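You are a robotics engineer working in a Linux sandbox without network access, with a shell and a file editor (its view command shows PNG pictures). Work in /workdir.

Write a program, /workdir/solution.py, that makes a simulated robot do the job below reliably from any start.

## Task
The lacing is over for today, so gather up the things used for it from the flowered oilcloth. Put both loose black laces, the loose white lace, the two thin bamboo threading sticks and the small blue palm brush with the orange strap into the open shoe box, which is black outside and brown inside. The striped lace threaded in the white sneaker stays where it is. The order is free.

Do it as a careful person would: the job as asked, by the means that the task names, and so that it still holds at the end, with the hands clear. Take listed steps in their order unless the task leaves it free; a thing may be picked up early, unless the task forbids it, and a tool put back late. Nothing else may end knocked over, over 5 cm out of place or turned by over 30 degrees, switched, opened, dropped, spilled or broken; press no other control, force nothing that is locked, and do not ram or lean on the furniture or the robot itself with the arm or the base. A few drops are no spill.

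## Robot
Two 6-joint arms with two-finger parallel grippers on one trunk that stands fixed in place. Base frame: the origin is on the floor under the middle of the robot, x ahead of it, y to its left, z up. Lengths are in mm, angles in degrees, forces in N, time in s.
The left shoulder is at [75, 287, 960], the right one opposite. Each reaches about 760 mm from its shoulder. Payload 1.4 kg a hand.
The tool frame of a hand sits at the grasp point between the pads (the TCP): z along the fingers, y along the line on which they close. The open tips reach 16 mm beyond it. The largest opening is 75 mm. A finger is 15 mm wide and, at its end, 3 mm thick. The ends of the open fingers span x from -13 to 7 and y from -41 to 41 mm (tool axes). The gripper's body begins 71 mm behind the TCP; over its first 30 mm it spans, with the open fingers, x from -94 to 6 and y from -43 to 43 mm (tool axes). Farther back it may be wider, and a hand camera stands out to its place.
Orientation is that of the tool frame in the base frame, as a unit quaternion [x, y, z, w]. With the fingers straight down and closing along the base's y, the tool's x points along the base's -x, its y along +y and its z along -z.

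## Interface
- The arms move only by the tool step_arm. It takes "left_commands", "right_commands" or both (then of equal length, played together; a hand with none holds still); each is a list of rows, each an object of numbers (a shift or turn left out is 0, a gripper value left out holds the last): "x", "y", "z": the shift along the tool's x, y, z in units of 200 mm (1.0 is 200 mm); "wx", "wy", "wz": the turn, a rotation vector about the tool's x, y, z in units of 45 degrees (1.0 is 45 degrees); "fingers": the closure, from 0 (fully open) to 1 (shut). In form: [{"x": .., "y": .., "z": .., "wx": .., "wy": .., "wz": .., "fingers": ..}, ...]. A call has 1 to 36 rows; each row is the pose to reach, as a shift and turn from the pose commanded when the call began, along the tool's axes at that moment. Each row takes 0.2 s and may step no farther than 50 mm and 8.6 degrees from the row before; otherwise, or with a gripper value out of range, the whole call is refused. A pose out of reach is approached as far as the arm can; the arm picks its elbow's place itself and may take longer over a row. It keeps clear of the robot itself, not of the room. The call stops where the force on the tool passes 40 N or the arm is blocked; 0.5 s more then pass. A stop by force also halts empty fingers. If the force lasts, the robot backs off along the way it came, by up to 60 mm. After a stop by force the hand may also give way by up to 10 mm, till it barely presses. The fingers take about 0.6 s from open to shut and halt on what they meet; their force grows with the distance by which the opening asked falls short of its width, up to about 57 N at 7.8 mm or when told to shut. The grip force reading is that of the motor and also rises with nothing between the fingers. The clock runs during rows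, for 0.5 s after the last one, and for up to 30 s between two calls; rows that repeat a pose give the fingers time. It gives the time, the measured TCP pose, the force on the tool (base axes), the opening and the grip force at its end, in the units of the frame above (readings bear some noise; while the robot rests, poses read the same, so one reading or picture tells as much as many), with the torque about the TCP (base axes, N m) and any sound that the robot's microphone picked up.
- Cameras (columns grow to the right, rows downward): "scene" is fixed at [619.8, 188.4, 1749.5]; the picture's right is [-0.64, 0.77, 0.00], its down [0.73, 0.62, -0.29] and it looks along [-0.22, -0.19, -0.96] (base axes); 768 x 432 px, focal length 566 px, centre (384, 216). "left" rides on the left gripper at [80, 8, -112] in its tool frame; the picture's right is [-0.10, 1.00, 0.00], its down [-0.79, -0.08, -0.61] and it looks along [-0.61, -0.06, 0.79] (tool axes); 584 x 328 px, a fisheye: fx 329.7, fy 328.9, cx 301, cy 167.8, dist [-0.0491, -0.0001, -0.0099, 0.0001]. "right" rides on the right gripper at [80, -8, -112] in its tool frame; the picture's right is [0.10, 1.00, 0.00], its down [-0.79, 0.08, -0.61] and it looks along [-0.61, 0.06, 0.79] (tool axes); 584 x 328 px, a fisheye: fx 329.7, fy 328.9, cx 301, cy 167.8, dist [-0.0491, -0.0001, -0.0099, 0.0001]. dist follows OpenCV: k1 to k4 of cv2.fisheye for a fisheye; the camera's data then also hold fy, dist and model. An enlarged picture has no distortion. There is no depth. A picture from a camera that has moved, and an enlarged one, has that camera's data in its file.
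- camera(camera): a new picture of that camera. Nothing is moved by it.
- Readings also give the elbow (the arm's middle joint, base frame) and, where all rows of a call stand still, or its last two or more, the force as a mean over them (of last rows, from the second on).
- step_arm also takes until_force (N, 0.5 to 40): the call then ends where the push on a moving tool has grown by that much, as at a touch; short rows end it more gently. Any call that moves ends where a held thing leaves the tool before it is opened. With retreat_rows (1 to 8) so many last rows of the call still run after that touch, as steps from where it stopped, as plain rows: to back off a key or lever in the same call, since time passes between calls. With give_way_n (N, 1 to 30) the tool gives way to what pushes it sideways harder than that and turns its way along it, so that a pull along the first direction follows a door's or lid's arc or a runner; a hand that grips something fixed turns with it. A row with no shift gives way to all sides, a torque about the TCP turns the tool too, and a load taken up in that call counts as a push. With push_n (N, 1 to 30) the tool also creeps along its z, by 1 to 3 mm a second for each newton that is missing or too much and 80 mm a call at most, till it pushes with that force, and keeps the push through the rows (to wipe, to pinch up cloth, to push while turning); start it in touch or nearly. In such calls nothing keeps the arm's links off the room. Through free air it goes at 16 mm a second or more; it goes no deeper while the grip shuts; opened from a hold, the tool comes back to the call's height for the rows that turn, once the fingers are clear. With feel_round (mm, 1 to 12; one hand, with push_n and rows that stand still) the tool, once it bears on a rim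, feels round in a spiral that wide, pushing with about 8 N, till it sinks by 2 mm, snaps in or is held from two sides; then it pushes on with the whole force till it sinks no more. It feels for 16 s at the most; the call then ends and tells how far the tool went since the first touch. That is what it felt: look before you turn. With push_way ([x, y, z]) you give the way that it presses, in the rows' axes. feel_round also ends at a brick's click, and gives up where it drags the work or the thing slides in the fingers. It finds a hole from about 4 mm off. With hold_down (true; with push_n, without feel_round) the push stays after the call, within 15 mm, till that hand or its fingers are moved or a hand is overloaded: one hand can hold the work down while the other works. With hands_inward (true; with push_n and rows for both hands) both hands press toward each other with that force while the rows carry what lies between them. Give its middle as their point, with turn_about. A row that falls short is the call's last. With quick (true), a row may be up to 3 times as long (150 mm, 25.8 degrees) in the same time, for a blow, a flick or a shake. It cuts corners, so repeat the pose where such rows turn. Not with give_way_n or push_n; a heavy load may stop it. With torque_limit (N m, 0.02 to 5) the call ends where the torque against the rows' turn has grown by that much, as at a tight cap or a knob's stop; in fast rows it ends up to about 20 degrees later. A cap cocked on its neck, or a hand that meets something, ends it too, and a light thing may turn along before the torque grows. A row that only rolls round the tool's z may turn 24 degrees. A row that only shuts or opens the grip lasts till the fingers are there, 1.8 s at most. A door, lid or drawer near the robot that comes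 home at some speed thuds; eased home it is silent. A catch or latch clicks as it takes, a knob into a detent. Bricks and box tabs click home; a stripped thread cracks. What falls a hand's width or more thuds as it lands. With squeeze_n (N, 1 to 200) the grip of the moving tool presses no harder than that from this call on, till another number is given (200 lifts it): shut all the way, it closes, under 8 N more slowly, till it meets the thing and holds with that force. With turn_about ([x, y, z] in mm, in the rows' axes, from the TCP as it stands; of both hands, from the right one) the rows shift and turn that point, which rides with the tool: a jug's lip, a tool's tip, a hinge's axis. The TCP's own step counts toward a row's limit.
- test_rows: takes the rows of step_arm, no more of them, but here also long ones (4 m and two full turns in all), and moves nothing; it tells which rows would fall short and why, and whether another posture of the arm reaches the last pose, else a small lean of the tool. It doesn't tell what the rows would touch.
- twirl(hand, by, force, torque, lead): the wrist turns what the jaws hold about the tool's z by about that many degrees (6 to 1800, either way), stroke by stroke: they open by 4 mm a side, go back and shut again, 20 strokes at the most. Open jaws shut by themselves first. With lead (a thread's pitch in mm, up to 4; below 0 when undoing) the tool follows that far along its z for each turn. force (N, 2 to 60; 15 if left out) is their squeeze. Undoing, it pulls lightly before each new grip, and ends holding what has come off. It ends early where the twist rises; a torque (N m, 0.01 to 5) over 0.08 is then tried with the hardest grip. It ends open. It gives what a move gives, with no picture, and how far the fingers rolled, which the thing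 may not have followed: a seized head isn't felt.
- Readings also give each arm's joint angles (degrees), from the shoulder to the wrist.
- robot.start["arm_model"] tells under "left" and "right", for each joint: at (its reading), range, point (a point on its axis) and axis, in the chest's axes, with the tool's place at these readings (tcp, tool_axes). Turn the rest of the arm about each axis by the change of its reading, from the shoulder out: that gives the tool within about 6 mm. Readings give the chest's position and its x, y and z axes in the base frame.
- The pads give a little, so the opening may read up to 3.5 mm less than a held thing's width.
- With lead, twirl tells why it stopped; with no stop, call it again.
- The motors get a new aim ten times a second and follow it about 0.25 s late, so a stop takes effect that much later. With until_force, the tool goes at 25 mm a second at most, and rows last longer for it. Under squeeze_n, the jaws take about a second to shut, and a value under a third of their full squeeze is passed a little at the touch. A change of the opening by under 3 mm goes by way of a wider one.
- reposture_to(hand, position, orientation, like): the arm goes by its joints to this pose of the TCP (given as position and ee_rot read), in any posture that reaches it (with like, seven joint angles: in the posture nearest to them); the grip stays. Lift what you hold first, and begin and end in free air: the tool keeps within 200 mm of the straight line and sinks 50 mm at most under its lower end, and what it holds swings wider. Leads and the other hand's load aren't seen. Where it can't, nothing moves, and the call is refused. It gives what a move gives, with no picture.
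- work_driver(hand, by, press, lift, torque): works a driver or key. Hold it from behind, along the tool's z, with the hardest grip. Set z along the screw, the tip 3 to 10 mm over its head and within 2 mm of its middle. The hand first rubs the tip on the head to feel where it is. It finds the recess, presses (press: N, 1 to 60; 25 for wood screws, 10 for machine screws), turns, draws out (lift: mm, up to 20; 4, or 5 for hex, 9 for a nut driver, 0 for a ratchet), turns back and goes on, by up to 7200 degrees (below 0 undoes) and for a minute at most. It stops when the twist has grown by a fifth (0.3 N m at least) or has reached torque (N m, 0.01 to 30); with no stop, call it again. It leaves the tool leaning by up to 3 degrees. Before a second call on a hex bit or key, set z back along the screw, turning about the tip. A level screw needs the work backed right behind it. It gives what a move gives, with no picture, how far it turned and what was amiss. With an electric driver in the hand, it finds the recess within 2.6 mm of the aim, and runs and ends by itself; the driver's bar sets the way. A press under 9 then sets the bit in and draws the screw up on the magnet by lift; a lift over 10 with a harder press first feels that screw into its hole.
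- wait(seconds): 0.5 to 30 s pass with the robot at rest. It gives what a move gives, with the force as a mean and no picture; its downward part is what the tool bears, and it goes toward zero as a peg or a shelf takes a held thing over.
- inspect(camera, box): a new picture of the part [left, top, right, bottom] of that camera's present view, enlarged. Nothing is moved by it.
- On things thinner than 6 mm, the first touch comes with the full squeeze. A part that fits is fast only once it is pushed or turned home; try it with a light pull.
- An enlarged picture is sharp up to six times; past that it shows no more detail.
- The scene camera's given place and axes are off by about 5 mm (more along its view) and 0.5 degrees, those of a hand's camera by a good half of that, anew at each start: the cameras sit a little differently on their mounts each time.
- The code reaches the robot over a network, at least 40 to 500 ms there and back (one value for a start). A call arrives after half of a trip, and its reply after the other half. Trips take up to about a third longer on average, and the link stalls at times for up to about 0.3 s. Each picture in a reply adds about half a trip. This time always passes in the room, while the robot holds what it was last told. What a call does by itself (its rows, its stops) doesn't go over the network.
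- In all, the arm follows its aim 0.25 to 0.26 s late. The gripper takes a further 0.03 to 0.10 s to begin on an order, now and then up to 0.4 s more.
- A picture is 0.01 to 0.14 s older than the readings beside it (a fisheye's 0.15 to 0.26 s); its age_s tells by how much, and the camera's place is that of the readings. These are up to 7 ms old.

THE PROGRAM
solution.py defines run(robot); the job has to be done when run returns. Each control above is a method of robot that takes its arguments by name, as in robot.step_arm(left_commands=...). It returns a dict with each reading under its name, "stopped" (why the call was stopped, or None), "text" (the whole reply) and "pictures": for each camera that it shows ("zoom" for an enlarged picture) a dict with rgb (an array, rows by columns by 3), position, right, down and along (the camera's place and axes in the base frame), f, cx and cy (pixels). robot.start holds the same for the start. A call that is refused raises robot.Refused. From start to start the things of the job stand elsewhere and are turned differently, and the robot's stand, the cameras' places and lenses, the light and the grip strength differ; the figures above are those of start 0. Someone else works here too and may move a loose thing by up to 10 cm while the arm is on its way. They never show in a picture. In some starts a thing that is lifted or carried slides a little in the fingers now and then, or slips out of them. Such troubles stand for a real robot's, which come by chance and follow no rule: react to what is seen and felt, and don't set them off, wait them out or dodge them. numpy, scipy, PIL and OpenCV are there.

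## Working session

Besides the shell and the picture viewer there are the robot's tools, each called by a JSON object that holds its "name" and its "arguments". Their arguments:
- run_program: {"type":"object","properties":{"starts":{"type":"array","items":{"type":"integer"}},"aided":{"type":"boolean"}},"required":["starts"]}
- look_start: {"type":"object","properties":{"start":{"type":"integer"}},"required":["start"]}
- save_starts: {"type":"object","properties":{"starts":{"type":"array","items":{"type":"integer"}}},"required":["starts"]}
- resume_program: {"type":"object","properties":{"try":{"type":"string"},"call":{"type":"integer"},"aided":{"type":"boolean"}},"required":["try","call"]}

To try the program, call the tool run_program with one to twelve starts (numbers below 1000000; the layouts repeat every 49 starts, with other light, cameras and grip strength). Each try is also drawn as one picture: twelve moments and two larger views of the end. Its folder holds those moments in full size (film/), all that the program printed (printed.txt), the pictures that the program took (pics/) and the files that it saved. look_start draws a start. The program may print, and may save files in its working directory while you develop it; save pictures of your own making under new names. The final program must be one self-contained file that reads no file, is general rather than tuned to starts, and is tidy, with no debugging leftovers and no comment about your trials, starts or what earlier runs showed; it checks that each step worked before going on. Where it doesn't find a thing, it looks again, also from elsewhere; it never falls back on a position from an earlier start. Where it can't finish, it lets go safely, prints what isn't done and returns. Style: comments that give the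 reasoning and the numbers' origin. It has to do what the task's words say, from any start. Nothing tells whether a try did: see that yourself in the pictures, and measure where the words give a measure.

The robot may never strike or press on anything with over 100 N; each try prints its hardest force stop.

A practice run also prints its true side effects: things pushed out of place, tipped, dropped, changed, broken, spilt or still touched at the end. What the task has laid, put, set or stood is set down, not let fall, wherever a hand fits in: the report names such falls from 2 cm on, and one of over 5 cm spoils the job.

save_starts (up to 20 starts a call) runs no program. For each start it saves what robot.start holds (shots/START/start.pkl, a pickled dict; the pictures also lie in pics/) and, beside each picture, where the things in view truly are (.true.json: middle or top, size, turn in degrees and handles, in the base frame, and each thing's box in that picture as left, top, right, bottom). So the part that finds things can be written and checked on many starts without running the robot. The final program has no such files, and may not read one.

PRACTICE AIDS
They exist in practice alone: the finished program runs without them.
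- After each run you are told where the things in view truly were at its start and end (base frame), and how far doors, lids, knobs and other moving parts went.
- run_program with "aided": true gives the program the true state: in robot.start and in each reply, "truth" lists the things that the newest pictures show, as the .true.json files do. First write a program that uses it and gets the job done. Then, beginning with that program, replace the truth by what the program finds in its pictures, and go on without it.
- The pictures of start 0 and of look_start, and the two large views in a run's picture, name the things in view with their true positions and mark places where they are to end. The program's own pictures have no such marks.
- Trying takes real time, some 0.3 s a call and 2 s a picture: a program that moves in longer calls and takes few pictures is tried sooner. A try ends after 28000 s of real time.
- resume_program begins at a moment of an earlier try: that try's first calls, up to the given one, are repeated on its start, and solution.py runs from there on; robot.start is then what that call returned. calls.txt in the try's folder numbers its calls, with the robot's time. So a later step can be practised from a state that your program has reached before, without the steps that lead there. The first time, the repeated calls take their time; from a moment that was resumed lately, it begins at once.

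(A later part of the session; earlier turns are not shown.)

View /workdir/v/a.png

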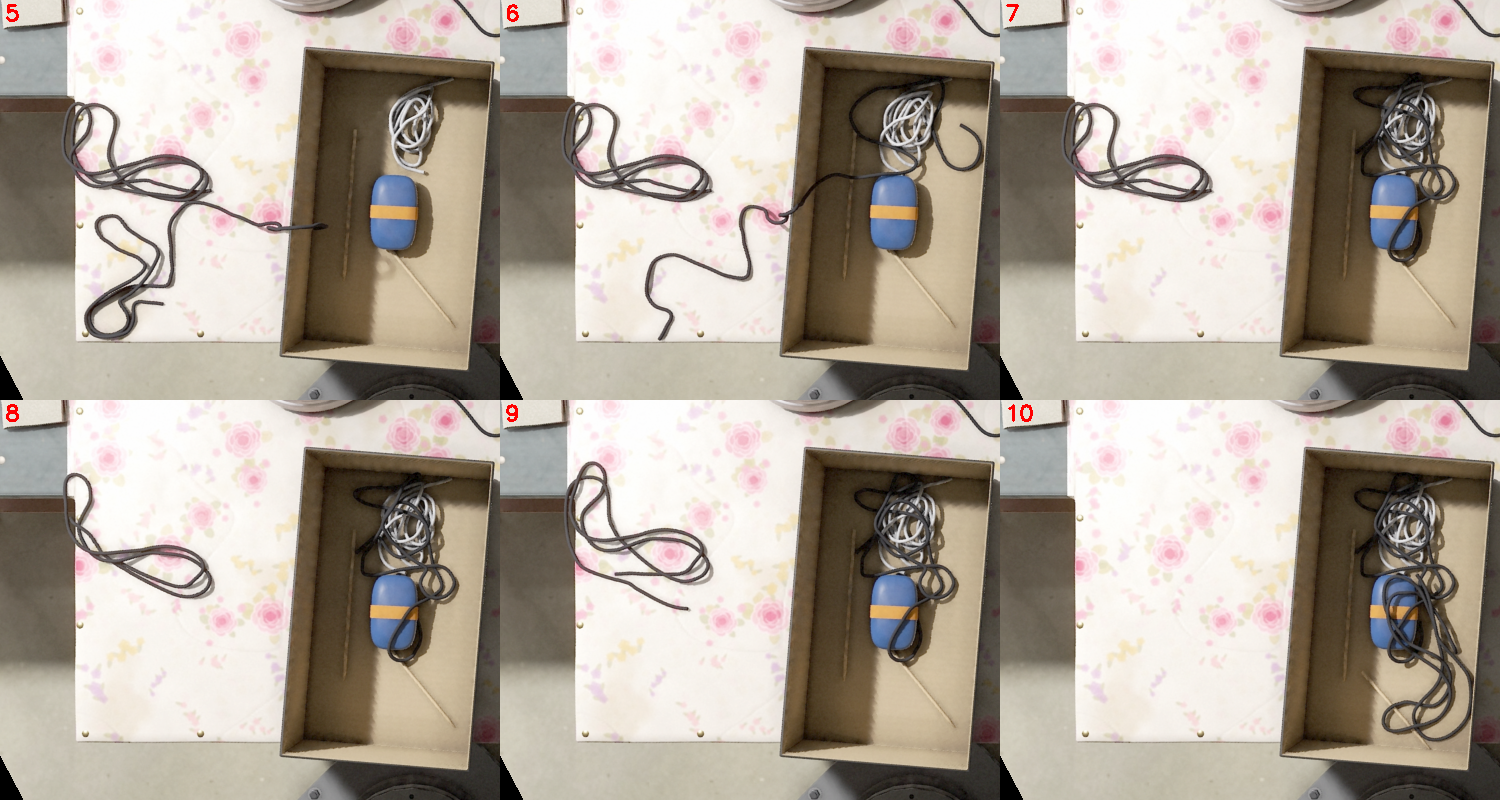

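View /workdir/v/b.png

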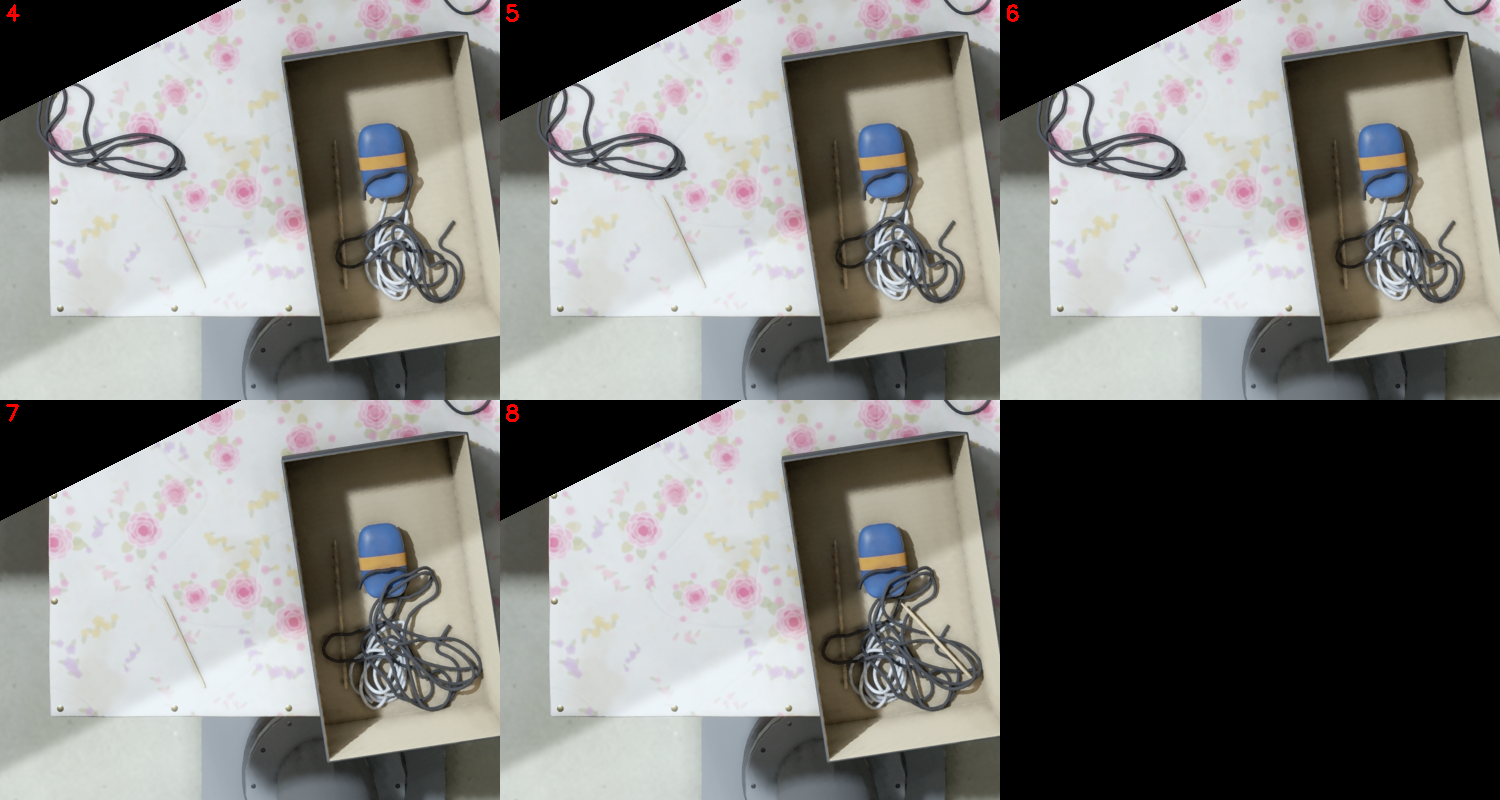

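```bash
cd /workdir; wc -l src/*.py; cat src/a_head.py src/b_pictures.py src/c_box.py
```

```text
   71 src/a_head.py
  157 src/b_pictures.py
   98 src/c_box.py
  361 src/d_things.py
  262 src/e_hand.py
  131 src/f_plans.py
  389 src/g_job.py
 1469 total
"""Gather the laces, the threading sticks and the palm brush into the shoe box.

The scene camera gives a map of the oilcloth, and all places are reckoned in that map. The
arms' readings are off by millimetres and degrees, so before each grasp the hand's camera is
located against the cloth's flowers, and the thing is found anew in that same picture.
Lengths are in mm and angles in degrees.
"""
import cv2
import numpy as np
from scipy import ndimage
from scipy.optimize import least_squares, minimize
from scipy.spatial.transform import Rotation

# The sizes of the furniture and of the things, as measured on them.
TABLE = 720.0
RIM = TABLE + 116
BOX_HALF = np.array([155.5, 95.5])
WALL = 3.0
BRUSH_SIZE = (82.0, 50.0, 29.0)
STICK_LENGTHS = (170, 115)
CORD = 4.0  # the thickness of a stick, and nearly that of a lace

# The map has a pixel a millimetre, rows along x and columns along y, and covers the arms' reach.
ORIGIN = np.array([170.0, -480.0])
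SHAPE = (680, 960)
GRID = np.dstack(np.indices(SHAPE)).astype(np.float32) + ORIGIN.astype(np.float32)

# Heights of the fingertips: just clear of the rim, and clear of it even with the worst reading (25 mm off).
CLEAR = RIM + 35
TRAVEL = RIM + 65

PLATE = np.array([165.0, 850.0])  # x and z of the upper front edge of the robot's plate, as test_rows finds it
OPENING = 75.0
TIP = np.array([1.0, 0.0, 16.0])  # the middle of the fingers' ends in the tool frame
CAMERA = np.array([80.0, 0.0, -112.0])
UP = np.array([0.0, 0.0, 1.0])
DOWN = np.diag([-1.0, 1.0, -1.0])  # the tool's axes with the fingers straight down


class Setback(Exception):
    """A step did not work; the job goes on with a new look."""


def heading(angle):
    angle = np.radians(angle)
    return np.stack([np.cos(angle), np.sin(angle)], -1)


def bearing(vector):
    return np.degrees(np.arctan2(vector[..., 1], vector[..., 0]))


def wrap(angle, period=360):
    return (angle + period / 2) % period - period / 2


def at_height(xy, z):
    xy = np.asarray(xy, float)
    return np.concatenate([xy, np.broadcast_to(np.asarray(z, float)[..., None], xy.shape[:-1] + (1,))], -1)


def combinations(*values):
    """All combinations of the values, as one flat array for each."""
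    return [grid.ravel() for grid in np.meshgrid(*values, indexing="ij")]


def tool_axes(yaw, pitch, lean=0.0):
    """Fingers down, then pitched forward about the closing line, leant so that this line slopes, and yawed."""
    angles = np.stack(np.broadcast_arrays(yaw, lean, -np.asarray(pitch)), -1)
    return Rotation.from_euler("ZXY", angles, degrees=True).as_matrix() @ DOWN


# ---------------------------------------------------------------- pictures

def blur(image, sigma):
    return cv2.GaussianBlur(image.astype(np.float32), (0, 0), sigma).reshape(image.shape)


def disc(radius):
    return cv2.getStructuringElement(cv2.MORPH_ELLIPSE, (2 * radius + 1,) * 2)


def grow(mask, radius):
    """The mask widened by so many pixels, or narrowed if the number is negative."""
    step = cv2.dilate if radius > 0 else cv2.erode
    return step(mask.astype(np.uint8), disc(abs(radius))) > 0


def hull_mask(pixels, shape):
    """The convex hull of points given as (column, row)."""
    mask = np.zeros(shape, np.uint8)
    cv2.fillConvexPoly(mask, cv2.convexHull(np.clip(np.round(pixels), -9999, 9999).astype(np.int32)), 1)
    return mask > 0


def sample(image, xy):
    """A map's values at points of the base frame; 0 off the map."""
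    return ndimage.map_coordinates(image, np.moveaxis(xy - ORIGIN, -1, 0), np.float32, order=1)


def blobs(mask, least):
    """The mask's connected parts with at least so many pixels, the largest first."""
    _, labels, stats, _ = cv2.connectedComponentsWithStats(mask.astype(np.uint8))
    areas = stats[1:, cv2.CC_STAT_AREA]
    return [labels == k + 1 for k in np.argsort(-areas) if areas[k] >= least]


class Picture:
    """An enlarged picture, which is free of distortion, with its camera's place."""

    def __init__(self, data):
        # In logarithms, shade and exposure shift all channels alike; the 10 tames the grain in the dark.
        self.log = np.log(data["rgb"].astype(np.float32) + 10)
        self.usable = np.ones(self.log.shape[:2], bool)
        self.position = np.array(data["position"], float)
        self.axes = Rotation.from_matrix(np.c_[data["right"], data["down"], data["along"]]).as_matrix()
        self.lens = np.array([[data["f"], 0, data["cx"] - 0.5], [0, data["f"], data["cy"] - 0.5], [0, 0, 1]])

    def project(self, points):
        rays = (points - self.position) @ self.axes @ self.lens.T
        return rays[..., :2] / np.maximum(rays[..., 2:], 1.0)

    def top(self, z=TABLE):
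        """The picture as seen from above, true to scale for what lies at height z."""
        plane = self.axes.T @ np.c_[[0, 1, 0], [1, 0, 0], at_height(ORIGIN, z) - self.position]
        flags = cv2.INTER_LINEAR | cv2.WARP_INVERSE_MAP
        pixels_a_mm = self.lens[0, 0] / max(self.position[2] - z, 50)
        log = blur(self.log, max(0.4 * pixels_a_mm, 0.5))
        log, usable = (cv2.warpPerspective(image, self.lens @ plane, SHAPE[::-1], flags=flags)
                       for image in (log, self.usable.astype(np.float32)))
        # Beyond 60 degrees from the vertical a picture is too much foreshortened.
        offset = GRID - self.position[:2].astype(np.float32)
        steep = cv2.magnitude(offset[..., 0], offset[..., 1]) < 1.75 * (self.position[2] - z)
        ahead = offset @ self.axes[:2, 2] + (z - self.position[2]) * self.axes[2, 2] > 0
        return Top(log, (usable > 0.99) & steep & ahead, self.position.copy())


class Top:
    """A view from above: log colours, where they are known, and the place they were seen from."""

    def __init__(self, log, seen, eye):
        self.log, self.seen, self.eye = log, seen, eye
        self.light = log.mean(2)
        self.pink = log[..., 0] - log[..., 1]
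        self.yellow = log[..., 1] - log[..., 2]

    def smooth(self, image, sigma):
        return blur(image * self.seen, sigma) / (blur(self.seen, sigma) + 1e-4)

    def pattern(self):
        """The cloth's print: colour detail of 1 to 6 mm, which shade and colour cast leave alone."""
        return np.dstack([(self.smooth(c, 1) - self.smooth(c, 6)) * self.seen for c in (self.pink, self.yellow)])

    def without(self, mask):
        return Top(self.log, self.seen & ~mask, self.eye)


def stitch(pictures, z):
    """One view from overlapping tiles; each has its own exposure, so they are faded into each other."""
    total, weights = 0, 1e-6
    for picture in pictures:
        top = picture.top(z)
        weight = np.minimum(cv2.distanceTransform(top.seen.astype(np.uint8), cv2.DIST_L2, 3), 25) ** 2
        total, weights = total + top.log * weight[..., None], weights + weight
    return Top(total / weights[..., None], weights > 0.5, pictures[0].position)


def match_patches(view, pattern, reach):
    """Pairs of places: where 36 mm patches of the view seem to lie, and where the map has them."""
    own, half, found = view.pattern(), 18, []
    whole = cv2.blur(view.seen.astype(np.float32), (2 * half + 1,) * 2) > 0.9
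    edge = half + reach
    step = int(np.clip(np.sqrt(whole.sum() / 200), 8, 24))
    for i, j in np.argwhere(whole[edge:-edge:step, edge:-edge:step]) * step + edge:
        patch = own[i - half:i + half + 1, j - half:j + half + 1]
        if patch.std() < 0.006:  # bare cloth
            continue
        fit = cv2.matchTemplate(pattern[i - edge:i + edge + 1, j - edge:j + edge + 1], patch, cv2.TM_CCOEFF_NORMED)
        a, b = np.unravel_index(fit.argmax(), fit.shape)
        if fit[a, b] > 0.55 and 0 < min(a, b) and max(a, b) < 2 * reach:
            peak = [0.5 * (low - high) / (low + high - 2 * mid - 1e-9)
                    for low, mid, high in (fit[a - 1:a + 2, b], fit[a, b - 1:b + 2])]
            found.append([(i, j), (i + a - reach + peak[0], j + b - reach + peak[1])])
    return np.reshape(found, (-1, 2, 2)) + ORIGIN


def locate(picture, tcp, error, pattern, box, again):
    """Fit the hand's pose error (a shift, and a turn about the TCP) so that its picture falls on the map.

    Returns the error, or None if too few patches agree; the picture's camera is corrected by it, or
    by the error known before. `again` says that this error was found nearby, in the same attitude.
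    """
    position, axes, known = picture.position, picture.axes, error
    doubt = np.repeat([2, 0.4] if again else [10, 3], 3)

    def correct(error):
        turn = Rotation.from_rotvec(error[3:], degrees=True).as_matrix()
        picture.position, picture.axes = tcp + error[:3] + turn @ (position - tcp), turn @ axes

    def misses(error):
        correct(error)
        ways = rays @ picture.axes.T
        return (picture.position + ways * (TABLE - picture.position[2]) / ways[:, 2:])[:, :2] - pairs[:, 1]

    def cost(error):
        # Misses beyond the scale count little, as they are wrong matches. The patches overlap, so together they
        # are good to about 0.15 mm, however many they are; the known error settles what they leave open.
        miss = misses(error).ravel()
        tamed = np.sign(miss) * scale * np.sqrt(np.log1p((miss / scale) ** 2))
        return np.r_[tamed / (0.15 * np.sqrt(len(pairs))), (error - known) / doubt]

    # 6 degrees at 250 mm plus both cameras' errors make up to 45 mm; each round narrows the search.
    for reach, scales in ((45, (8, 3, 1)), (10, (2, 0.7)), (4, (0.7,))):
        correct(error)
        view = picture.top().without(box.hides(picture.position))
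        # The brush stands up to 29 mm over the cloth, so it shows in another place than in the map.
        pairs = match_patches(view.without(grow(blue_parts(view) | orange_parts(view), 6)), pattern, reach)
        if len(pairs) < 8:
            break
        rays = (at_height(pairs[:, 0], TABLE) - picture.position) @ picture.axes
        for scale in scales:
            error = least_squares(cost, error).x
    else:
        agree = np.linalg.norm(misses(error), axis=1) < 1.2
        if agree.sum() >= 20 and agree.mean() > 0.5 and np.all(np.abs(error - known) < 4 * doubt):
            return error
    correct(known)
    return None

# ---------------------------------------------------------------- the box

class Box:
    def __init__(self, centre, yaw):
        self.centre, self.yaw = np.array(centre, float), yaw
        self.axes = heading(np.array([yaw, yaw + 90]))

    def place(self, local):
        return self.centre + local @ self.axes

    def corners(self, margin=0.0):
        return self.place((BOX_HALF + margin) * [[1, 1], [1, -1], [-1, -1], [-1, 1]])

    def outside(self, xy):
        """The distance from the walls' outer faces, negative within them."""
        beyond = np.abs((xy - self.centre) @ self.axes.T) - BOX_HALF
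        return np.linalg.norm(np.maximum(beyond, 0), axis=-1) + np.minimum(beyond.max(-1), 0)

    def clearance(self, points, inside):
        """The least distance to the walls, for sets of points that come down inside or outside them."""
        level = self.outside(points[..., :2])
        level, above = -level - WALL if inside else level, points[..., 2] - RIM
        return np.where((level > 0) & (above > 0), np.hypot(level, above), np.maximum(level, above)).min(-1)

    def hides(self, eye, foot=3):
        """The part of the table that the box covers or hides from this place, with a margin at its foot and rim."""
        spread = (eye[2] - TABLE) / max(eye[2] - RIM, 10)
        outline = np.r_[self.corners(foot), eye[:2] + (self.corners(3) - eye[:2]) * spread]
        return hull_mask((outline - ORIGIN)[:, ::-1], SHAPE)

    def walls(self):
        """For each wall: the ends of its inner face, and the heading that leads out through it."""
        corners = self.corners(-WALL)
        return [(corners[[k, (k + 1) % 4]], self.yaw - 90 * k) for k in range(4)]


class RimView:
    """The scene at the rim's height, where the box's brown inside is a rectangle of known size."""

    def __init__(self, view):
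        brown = view.pink + view.yellow
        brown = np.where(view.seen, brown - np.median(brown[view.seen]), 0)
        self.brown, self.light, self.seen = blur(np.clip(brown, -0.2, 0.6), 1.2), blur(view.light, 1.2), view.seen

    def support(self, box):
        """The share of the rim that shows: as a step in brightness where it is lit, and in colour where it is not."""
        normals = np.repeat([[1, 0], [-1, 0], [0, 1], [0, -1]], 40, axis=0)
        edge = (normals + np.tile(np.linspace(-0.92, 0.92, 40), 4)[:, None] * np.abs(normals[:, ::-1])) * BOX_HALF
        places = box.place(edge + np.array([-3.5, 1.5])[:, None, None] * normals)
        brown, light = sample(self.brown, places), sample(self.light, places)
        step = np.maximum(brown[0] - brown[1], 0) / 0.3 + np.abs(light[0] - light[1]) * (brown[0] > brown[1] - 0.05)
        return (np.tanh(step) * (sample(self.seen, places[1]) > 0.99)).mean()

    def find_box(self):
        small = cv2.resize(self.brown, None, fx=0.25, fy=0.25, interpolation=cv2.INTER_AREA)
        offsets = (np.dstack(np.indices((101, 101))) - 50) * 4.0
        guesses = []
        for yaw in range(0, 180, 4):
            level = Box((0, 0), yaw).outside(offsets)
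            inner, outer = (-18 < level) & (level < 0), (0 < level) & (level < 12)
            fit = cv2.filter2D(small, -1, (inner / inner.sum() - outer / outer.sum()).astype(np.float32))
            guesses.append((fit.max(), *(ORIGIN + 4 * np.array(np.unravel_index(fit.argmax(), fit.shape)) + 1.5), yaw))

        def refine(start):
            simplex = start + np.r_[np.zeros((1, 3)), np.diag([4, 4, 1.5])]
            pose = minimize(lambda pose: -self.support(Box(pose[:2], pose[2])), start, method="Nelder-Mead",
                            options={"initial_simplex": simplex, "xatol": 0.05}).x
            return Box(pose[:2], pose[2])

        box = max((refine(np.array(guess[1:])) for guess in sorted(guesses)[-6:]), key=self.support)
        # An arm may hide up to half of the outline.
        return box if self.support(box) > 0.45 else None


def strands_at_rim(view, ends, outward):
    """Where, in a view at the rim's height, grey or white strands run up to a wall's edge across the brown inside."""
    line = np.linspace(*ends, int(np.linalg.norm(ends[1] - ends[0])))[2:-2]
    depths = np.arange(-9.0, 16)
    places = line[:, None] - depths[:, None] * heading(outward)
    known = (sample(view.seen, places) > 0.99).all(1)
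    if known.sum() < 60:
        return np.zeros((0, 2))
    line = line[known]
    brown, light = (sample(view.smooth(image, 0.7), places[known]) for image in (view.pink + view.yellow, view.light))
    # The rim and the laces are neutral, which takes out the camera's colour cast; lit cardboard is 0.2 browner.
    brown -= np.percentile(np.median(brown, 0), 10)
    # The wall's edge is the straight line along which the brown begins.
    rows, tinged = np.arange(len(line)), np.clip(brown, 0, 0.2)
    edges = np.linspace(*combinations(np.arange(2, 18), np.arange(2, 18)), len(line)).T.round().astype(int)
    edge = edges[(tinged[rows, edges + 1] - tinged[rows, edges - 1]).mean(1).argmax()]
    brown, light = (ndimage.uniform_filter1d(strip[rows, edge + 3], 2) for strip in (brown, light))
    brown_beside, light_beside = (ndimage.grey_closing(profile, 41, mode="mirror") for profile in (brown, light))
    note('   rim', round(outward), edge[[0, -1]], round(float((brown / np.maximum(brown_beside, 0.1)).min()), 2))
    # A sunlit patch on a shaded wall is paler too, but still brown. Overexposed cardboard loses its colour,
    # but then a black strand is much darker.
    grey = brown < np.minimum(0.45 * brown_beside, 0.2)
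    return line[np.where(brown_beside > 0.12, grey, light < light_beside - 0.6)]
```

```bash
cd /workdir; cat src/g_job.py
```

```text
# ---------------------------------------------------------------- the job

class Job:
    KINDS = {WhiteLace: (1, find_white_laces), Brush: (1, find_brushes),
             BlackLace: (2, find_black_laces), Stick: (2, find_sticks)}

    def __init__(self, robot):
        self.robot = robot
        self.hands = [Hand(robot, side) for side in ("left", "right")]
        self.missing = {kind: count for kind, (count, _) in self.KINDS.items()}
        self.searches = dict.fromkeys(self.KINDS, 0)  # those that found nothing
        self.failed = []  # the thing and the plan of each try that did not work
        self.pile = []  # for each thing set down: its points in the box's own axes, and its bulk
        self.box = self.cloth = self.table = self.sneaker = self.spared = self.pattern = self.unseen = self.rim = None
        self.things, self.rim_in_doubt = [], False

    # ---- looking

    def scene_tiles(self):
        """The work area in pictures enlarged 2.8 times, which gives 1.5 pixels a millimetre."""
        scene = Picture(self.robot.start["pictures"]["scene"])
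        rows, columns = scene.usable.shape
        area = at_height([[220, -420], [220, 420], [800, 420], [800, -420]], TABLE)
        area = hull_mask(scene.project(area), (rows, columns))
        lefts, tops = combinations(np.linspace(0, columns - 272, 3), np.linspace(0, rows - 153, 3))
        boxes = [[left, top, left + 272, top + 153] for left, top in zip(map(int, lefts), map(int, tops))
                 if area[top:top + 153, left:left + 272].mean() > 0.03]
        return [Picture(self.robot.inspect(camera="scene", box=box)["pictures"]["zoom"]) for box in boxes]

    def adopt(self, box):
        """The box looks the same when turned half round; the pile's places need it to keep its heading."""
        self.box = Box(box.centre, self.box.yaw + wrap(box.yaw - self.box.yaw, 180)) if self.box else box

    def survey(self):
        """With both arms out of the way, map the cloth and find the box and what lies outside it."""
        for hand in self.hands:
            hand.park()
        tiles = self.scene_tiles()
        self.rim = stitch(tiles, RIM)
        box = RimView(self.rim).find_box()
        if box is None:
            raise Setback("the shoe box is not in sight")
        self.adopt(box)
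        note('SURVEY box', self.box.centre, self.box.yaw)
        view = stitch(tiles, TABLE).without(box.hides(tiles[0].position))
        self.pattern = view.pattern()
        if self.cloth is None:
            self.cloth = find_cloth(view, box)
            self.table = ndimage.distance_transform_edt(self.cloth)  # how far it is to the nearest edge
            self.sneaker = find_sneaker(view.without(~self.cloth))
            self.spared = sneaker_parts(view.without(~grow(self.cloth, 10)), self.sneaker)
        self.unseen = self.cloth & ~view.seen & (box.outside(GRID) > 0)
        self.things = self.find_things(tiles)

    def find_things(self, pictures):
        things = []
        for kind in (Brush, WhiteLace, BlackLace, Stick):
            find = self.KINDS[kind][1]
            # The sneaker's own lace and its white seams look like laces, and its row of eyelets like a stick.
            sneaker = self.spared | self.sneaker & issubclass(kind, Lace)
            # A stick may lie right at a wall's foot, so a strip of the wall stays in view for it.
            hidden = self.box.hides(pictures[0].position, -7 if kind is Stick else 3) | ~grow(self.cloth, 40)
            view = stitch(pictures, TABLE + kind.height).without(hidden | sneaker)
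            # The brush's tufts make light and dark lines too, as do the gaps between the white lace's strands.
            for thing in things if issubclass(kind, Lace) else ():
                view = view.without(grow(thing.mask, 10 if isinstance(thing, Lace) else 5))
            things += [thing for thing in find(view) if sample(self.cloth, thing.middle[None])[0] > 0]
        note('  things', [(t.name, t.middle, len(t.points), bool(t.whole), round(getattr(t,'length',0)), round(float(getattr(t,'score',0)),2)) for t in things])
        return things

    def look(self, hand):
        """A picture from the hand, and whether its place on the map could be found from it."""
        picture = hand.picture()
        error = locate(picture, hand.tcp, hand.error, self.pattern, self.box, hand.near(hand.located))
        if error is not None:
            hand.error, hand.located = error, (hand.tcp, hand.tool)
        note('  located', error, 'tips', hand.tips)
        return picture, error is not None

    def hover(self, hand, place, axes):
        """Locate the hand above a place, from higher up if it sees too little cloth, and bring it over the rim."""
        for height in (CLEAR, CLEAR + 50, CLEAR + 100):
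            hand.move(hand.eased(at_height(place, height), axes), step=14)
            if self.look(hand)[1]:
                break
        else:
            raise Setback(f"the {hand.side} hand's camera does not find the cloth's print")
        hand.settle(at_height(place, CLEAR - 10), axes, within=2.5)

    def box_has_moved(self):
        """Look for the box past the arm, and take its new place if that fits clearly better than the old."""
        view = RimView(Picture(self.robot.camera(camera="scene")["pictures"]["scene"]).top(RIM))
        box = view.find_box()
        note('  box', view.support(self.box), box and (view.support(box), box.centre - self.box.centre))
        # This coarser picture puts the box up to 4 mm from where the survey does.
        if box is None or self.box.outside(box.corners()).max() < 7 or view.support(box) < view.support(self.box) + 0.2:
            return False
        self.adopt(box)
        return True

    def failures(self, thing):
        """The plans that have failed on this thing since it lies where it does."""
        return [plan for tried, plan in self.failed
                if type(tried) is type(thing) and np.linalg.norm(tried.middle - thing.middle) < 30]

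    def view(self, point, along, sees):
        """A located picture of this point from a hand, if there is a way to get one."""
        plan = plan_view(self.hands, point, along, sees)
        note('  view', point, along, plan and vars(plan))
        if plan is None:
            return None
        self.take_turn(plan.hand, OPENING)
        plan.hand.travel(plan.tips, plan.axes)
        picture, located = self.look(plan.hand)
        return picture if located else None

    def find_tails(self):
        """The strands that hang over the rim."""
        tails = []
        for ends, outward in self.box.walls():
            places = strands_at_rim(self.rim, ends, outward)
            # Unless 10 mm of the wall's inner face show, strands on the floor seem to reach its edge too.
            face = (ends[0] - self.rim.eye[:2]) @ heading(outward) * (RIM - TABLE) / (self.rim.eye[2] - RIM)
            if len(places) and face < 10:
                picture = self.view(at_height((places[0] + places[-1]) / 2, RIM), outward + 90,
                                    lambda eye: (ends[0] - eye) @ heading(outward) > 90)
                if picture:
                    places = strands_at_rim(picture.top(RIM), ends, outward)
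            for group in np.split(places, np.nonzero(np.linalg.norm(np.diff(places, axis=0), axis=1) > 10)[0] + 1):
                if len(group) > 1:
                    tails.append(Tail(group.mean(0), outward))
        note('  tails', [t.middle for t in tails])
        return tails

    def look_closely(self, kind, place, along):
        """The best of that kind which a hand's camera sees round this place."""
        # The line of sight must pass the rim, a third of the way up, no nearer to the box than its foot is.
        least = np.clip(self.box.outside(place), 30, 60)
        picture = self.view(at_height(place, TABLE), along, lambda eye: self.box.outside((2 * place + eye) / 3) > least)
        found = [thing for thing in (self.find_things([picture]) if picture else [])
                 if isinstance(thing, kind) and len(self.failures(thing)) < 5]
        return max(found, key=lambda thing: (thing.whole, len(thing.points)), default=None)

    def search(self, kind):
        """Look with the hands where a part of it shows or where it was last, then wherever the scene camera sees least."""
        along, across = BOX_HALF + 25
        places = [(self.box.place(np.array([x, side * across])), self.box.yaw) for side in (-1, 1) for x in (-80, 80)]
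        places += [(self.box.place(np.array([side * along, 0])), self.box.yaw + 90) for side in (-1, 1)]
        low, high = GRID[self.cloth].min(0), GRID[self.cloth].max(0)
        places += [(low + (high - low) * share, 0) for share in np.c_[tuple(combinations([0.2, 0.6], [0.12, 0.88]))]]
        # What hides behind a wall is the likeliest, so those strips count tenfold.
        unseen = blur(self.unseen * np.where(self.box.outside(GRID) < 50, 1, 0.1), 25)
        places.sort(key=lambda view: -sample(unseen, view[0][None])[0])
        clues = [thing for thing in self.things + [tried for tried, _ in self.failed[-1:]] if isinstance(thing, kind)]
        for place, along in [(thing.middle, thing.yaw) for thing in clues] + places:
            if sample(grow(self.cloth, 15), place[None])[0] < 1 or self.box.outside(place) < 0:
                continue
            best = self.look_closely(kind, place, along)
            if best and not best.whole:
                best = self.look_closely(kind, best.middle, best.yaw) or best
            if best and (best.whole or best.length > best.enough):
                return best
        self.searches[kind] += 1
        return None

    def grasp_for(self, thing):
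        # A thing found by a hand's camera may be in the survey's list as well.
        others = [other.mask for other in self.things
                  if type(other) is not type(thing) or (other.mask & grow(thing.mask, 4)).sum() < 0.3 * other.mask.sum()]
        others = np.any(others + [self.spared], 0)
        return plan_grasp(self.hands, self.box, thing, thing.grips(others), [plan for plan in self.failures(thing) if plan])

    def next_thing(self):
        """What is to be fetched next; what was tried or sought in vain waits until the rest is in."""
        # A strand over the rim is fetched before anything is laid on its lace. Sticks and the brush can't shift it.
        if self.rim_in_doubt:
            tails = self.find_tails()
            self.missing[Tail], self.rim_in_doubt = len(tails), False
            for tail in tails:
                if len(self.failures(tail)) < 3:
                    return tail
        # Rigid things are best laid on the bare floor, so they go first where the fingers can't catch a lace.
        laces = grow(np.any([thing.mask & isinstance(thing, Lace) for thing in self.things] + [self.spared], 0), 22)
        for thing in self.things:
            if thing.whole and not (thing.mask & laces).any() and not self.failures(thing):
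                grasp = self.grasp_for(thing)
                if grasp and grasp.cost < 40:
                    return thing
        for tries, searches in ((2, 1), (5, 2)):
            for kind in self.KINDS:
                seen = [thing for thing in self.things if isinstance(thing, kind) and thing.whole]
                fresh = [thing for thing in seen if len(self.failures(thing)) < tries]
                if fresh:
                    return min(fresh, key=lambda thing: thing.middle[0])
                hidden = self.missing[kind] - (len(seen) if searches == 1 else 0)
                found = hidden > 0 and self.searches[kind] < searches and self.search(kind)
                if found:
                    return found
        return None

    # ---- handling

    def take_turn(self, hand, gap):
        """Only one arm is over the table at a time."""
        for other in self.hands:
            if other is not hand:
                other.park()
        hand.rise(TRAVEL)
        hand.asked, hand.gripping = gap, False

    def approach(self, plan, thing, aside=0.0):
        """Bring the fingertips to 20 mm over the grasp, locating the hand and checking the thing's place on the way.

        The hand keeps aside by the given shift.
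        """
        hand, place = plan.hand, plan.tips[:2] + aside
        self.take_turn(hand, plan.gap)
        hand.travel(*hand.eased(at_height(place, TRAVEL), plan.axes))
        self.hover(hand, place, plan.axes)
        if self.box_has_moved():
            raise Setback("the box has been moved")
        for height in plan.floor + np.array([90, 50]):
            if height < CLEAR - 10:
                hand.settle(at_height(place, height), plan.axes, within=4)
                picture, _ = self.look(hand)
                if not thing.lies_in(picture.top(TABLE + thing.height).without(self.box.hides(picture.position))):
                    raise Setback(f"the {thing.name} has been moved")
        hand.settle(at_height(place, plan.floor + 20), plan.axes, within=4)

    def come_down(self, plan, thing, aside=0.0):
        """Bring the fingertips onto the cloth."""
        hand = plan.hand
        self.approach(plan, thing, aside)
        hand.settle(*plan.at(plan.floor + 16), within=1.5)
        # The located fingertips meet the cloth within 7 mm of its height in the map.
        touched = hand.sink(plan.at(plan.floor - 14)[0])
        note('  down', touched, hand.tips, plan.tips, hand.lowest())
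        if not touched or hand.lowest() > TABLE + 13:
            raise Setback(f"the fingers did not reach the cloth beside the {thing.name}")

    def come_alongside(self, plan, tail):
        """Bring the fingertips below the rim at 7 mm from their place, so that they can't land on it, and close in."""
        aside = 7 * heading(tail.outward)
        self.approach(plan, tail, aside)
        plan.hand.sink(at_height(plan.tips[:2] + aside, plan.floor))
        plan.hand.settle(*plan.at(plan.floor), within=1.5)
        note('  alongside', plan.hand.tips, plan.tips)

    def rake(self, plan, shift, thing):
        """Draw a thing that no hand can grip where it lies; the next survey shows how far it came."""
        hand, way = plan.hand, shift / np.linalg.norm(shift)
        # Passing the rim, the tips stay 18 mm from the wall.
        self.come_down(plan, thing, max(18 - self.box.outside(plan.tips[:2]), 0) * way)
        goal = hand.tcp[:2] + shift
        # The sliding fingers trail by 15 mm, which a second stroke makes up. Aiming lower keeps them down.
        for _ in range(2):
            hand.nudge(at_height(goal - hand.tcp[:2], -2))
        note('  raked', hand.tips)
        hand.move((hand.tips + at_height(-4 * way, 40), hand.axes), step=15)

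    def lower(self, plan, thing):
        """From above its place, lower the held thing until it is borne."""
        hand = plan.hand
        # 36 mm is above the brush, the tallest thing that may lie there.
        hand.move(plan.at(plan.tips[2] + 42), step=14)
        hand.settle(*plan.at(plan.tips[2] + 36), within=5)
        # A touch taken for friction only presses a little harder, while the opposite lets the thing fall.
        touched = hand.sink(plan.tips + thing.rest * UP, force=6)
        if touched:
            hand.ease_off()
        note('  set', touched, hand.tips, plan.tips, hand.gap)

    def let_go(self, hand, gap):
        hand.open_to(gap)
        hand.move((hand.tips + 45 * UP, hand.axes), step=12)
        hand.rise(CLEAR)

    def carry_to_box(self, grasp, thing):
        """Lift the thing until it hangs above the rim, and bring it over its place; gives the plan for that."""
        hand, height = grasp.hand, CLEAR + thing.hang
        plan = plan_placing(grasp, self.box, self.table, thing, self.pile)
        note('  placing', plan and vars(plan))
        if plan is None:
            raise Setback(f"no way was found to lower the {thing.name} into the box")
        hand.rise(height)
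        if thing.trail:
            # From high over the box's middle, a trailing strand comes down inside the walls.
            hand.move(hand.highest(self.box.centre, plan.axes, RIM + thing.trail), step=26)
            note('  top', hand.tips)
        else:
            hand.move(hand.eased(*plan.at(height)), step=22)
        self.hover(hand, plan.tips[:2], plan.axes)
        if self.box_has_moved():
            raise Setback("the box has been moved")
        return plan

    def deliver(self, grasp, thing):
        """Set the held thing down in the box. A springy lace may stay wedged between the open fingers."""
        hand = grasp.hand
        plan = self.carry_to_box(grasp, thing)
        if not hand.holds():
            raise Setback(f"the {thing.name} has slipped")
        for _ in range(3):
            self.lower(plan, thing)
            self.let_go(hand, thing.release)
            hand.grip(Lace.squeeze)
            if not hand.holds():
                self.missing[type(thing)] = max(self.missing[type(thing)] - 1, 0)
                turn = plan.yaw - grasp.yaw
                points = plan.tips[:2] + (thing.points[::20] - grasp.tips[:2]) @ heading(np.array([turn, turn + 90]))
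                self.pile.append(((points - self.box.centre) @ self.box.axes.T, thing.bulk))
                return
        raise Setback(f"the {thing.name} sticks to the fingers")

    def put_back(self, grasp, thing):
        """Lay the held thing where it lay."""
        grasp.hand.travel(*grasp.at(CLEAR), height=CLEAR + thing.hang, step=22)
        self.lower(grasp, thing)
        self.let_go(grasp.hand, grasp.gap)

    def put_down(self, grasp, thing):
        """The last resort: lower the held thing right where it is, until something bears it."""
        grasp.hand.sink(at_height(grasp.hand.tips[:2], TABLE))
        self.let_go(grasp.hand, thing.release)

    def put_in(self, grasp, thing):
        hand = grasp.hand
        if isinstance(thing, Tail):
            self.come_alongside(grasp, thing)
        else:
            self.come_down(grasp, thing)
        hand.grip(thing.squeeze, thing.press)
        if not thing.held[0] < hand.gap < thing.held[1]:
            hand.open_to(grasp.gap)
            raise Setback(f"the fingers missed the {thing.name}")
        # What is held is never let go in the air: if one way to set it down fails, the next is tried.
        for step in [self.deliver] * 3 + [self.put_back] * 2 + [self.put_down] * 2:
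            try:
                step(grasp, thing)
                return step == self.deliver
            except Setback as setback:
                if not hand.holds():
                    raise
                note('SETBACK held', setback)
        hand.open_to(thing.release)
        return False

    def fetch(self, thing):
        grasp, raking = self.grasp_for(thing), None
        # Beside a wall, what has twice not been gripped is drawn into the open too.
        if grasp is None or len(self.failures(thing)) in (2, 4) and self.box.outside(thing.middle) < 70:
            raking = plan_rake(self.hands, self.box, self.table, thing)
        note('FETCH', thing.name, thing.middle, grasp and vars(grasp), raking and (vars(raking[0]), raking[1]))
        # It counts as a failure until it has worked, and so does raking until the thing lies elsewhere.
        self.failed.append((thing, None if raking else grasp))
        self.rim_in_doubt |= isinstance(thing, Lace)
        self.missing[type(thing)] = max(self.missing[type(thing)], 1)
        if raking:
            self.rake(*raking, thing)
        elif grasp is None:
            raise Setback(f"no hand can get at the {thing.name}")
        elif self.put_in(grasp, thing):
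            self.failed.pop()

    def run(self):
        # Six things, and three times as many rounds for those that are raked, moved or slip.
        for _ in range(24):
            try:
                self.survey()
                thing = self.next_thing()
                if thing is None:
                    break
                self.fetch(thing)
            except Setback as setback:
                print(f"Trying again: {setback}.")
                note('SETBACK', setback)
        for hand in self.hands:
            try:
                hand.park()
            except Setback as setback:
                print(f"Not parked: {setback}.")


def run(robot):
    job = Job(robot)
    job.run()
    undone = [f"{count} x {kind.name}" for kind, count in job.missing.items() if count > 0]
    print("Not set down in the box: " + ", ".join(undone) if undone else "All six things are in the box.")
```

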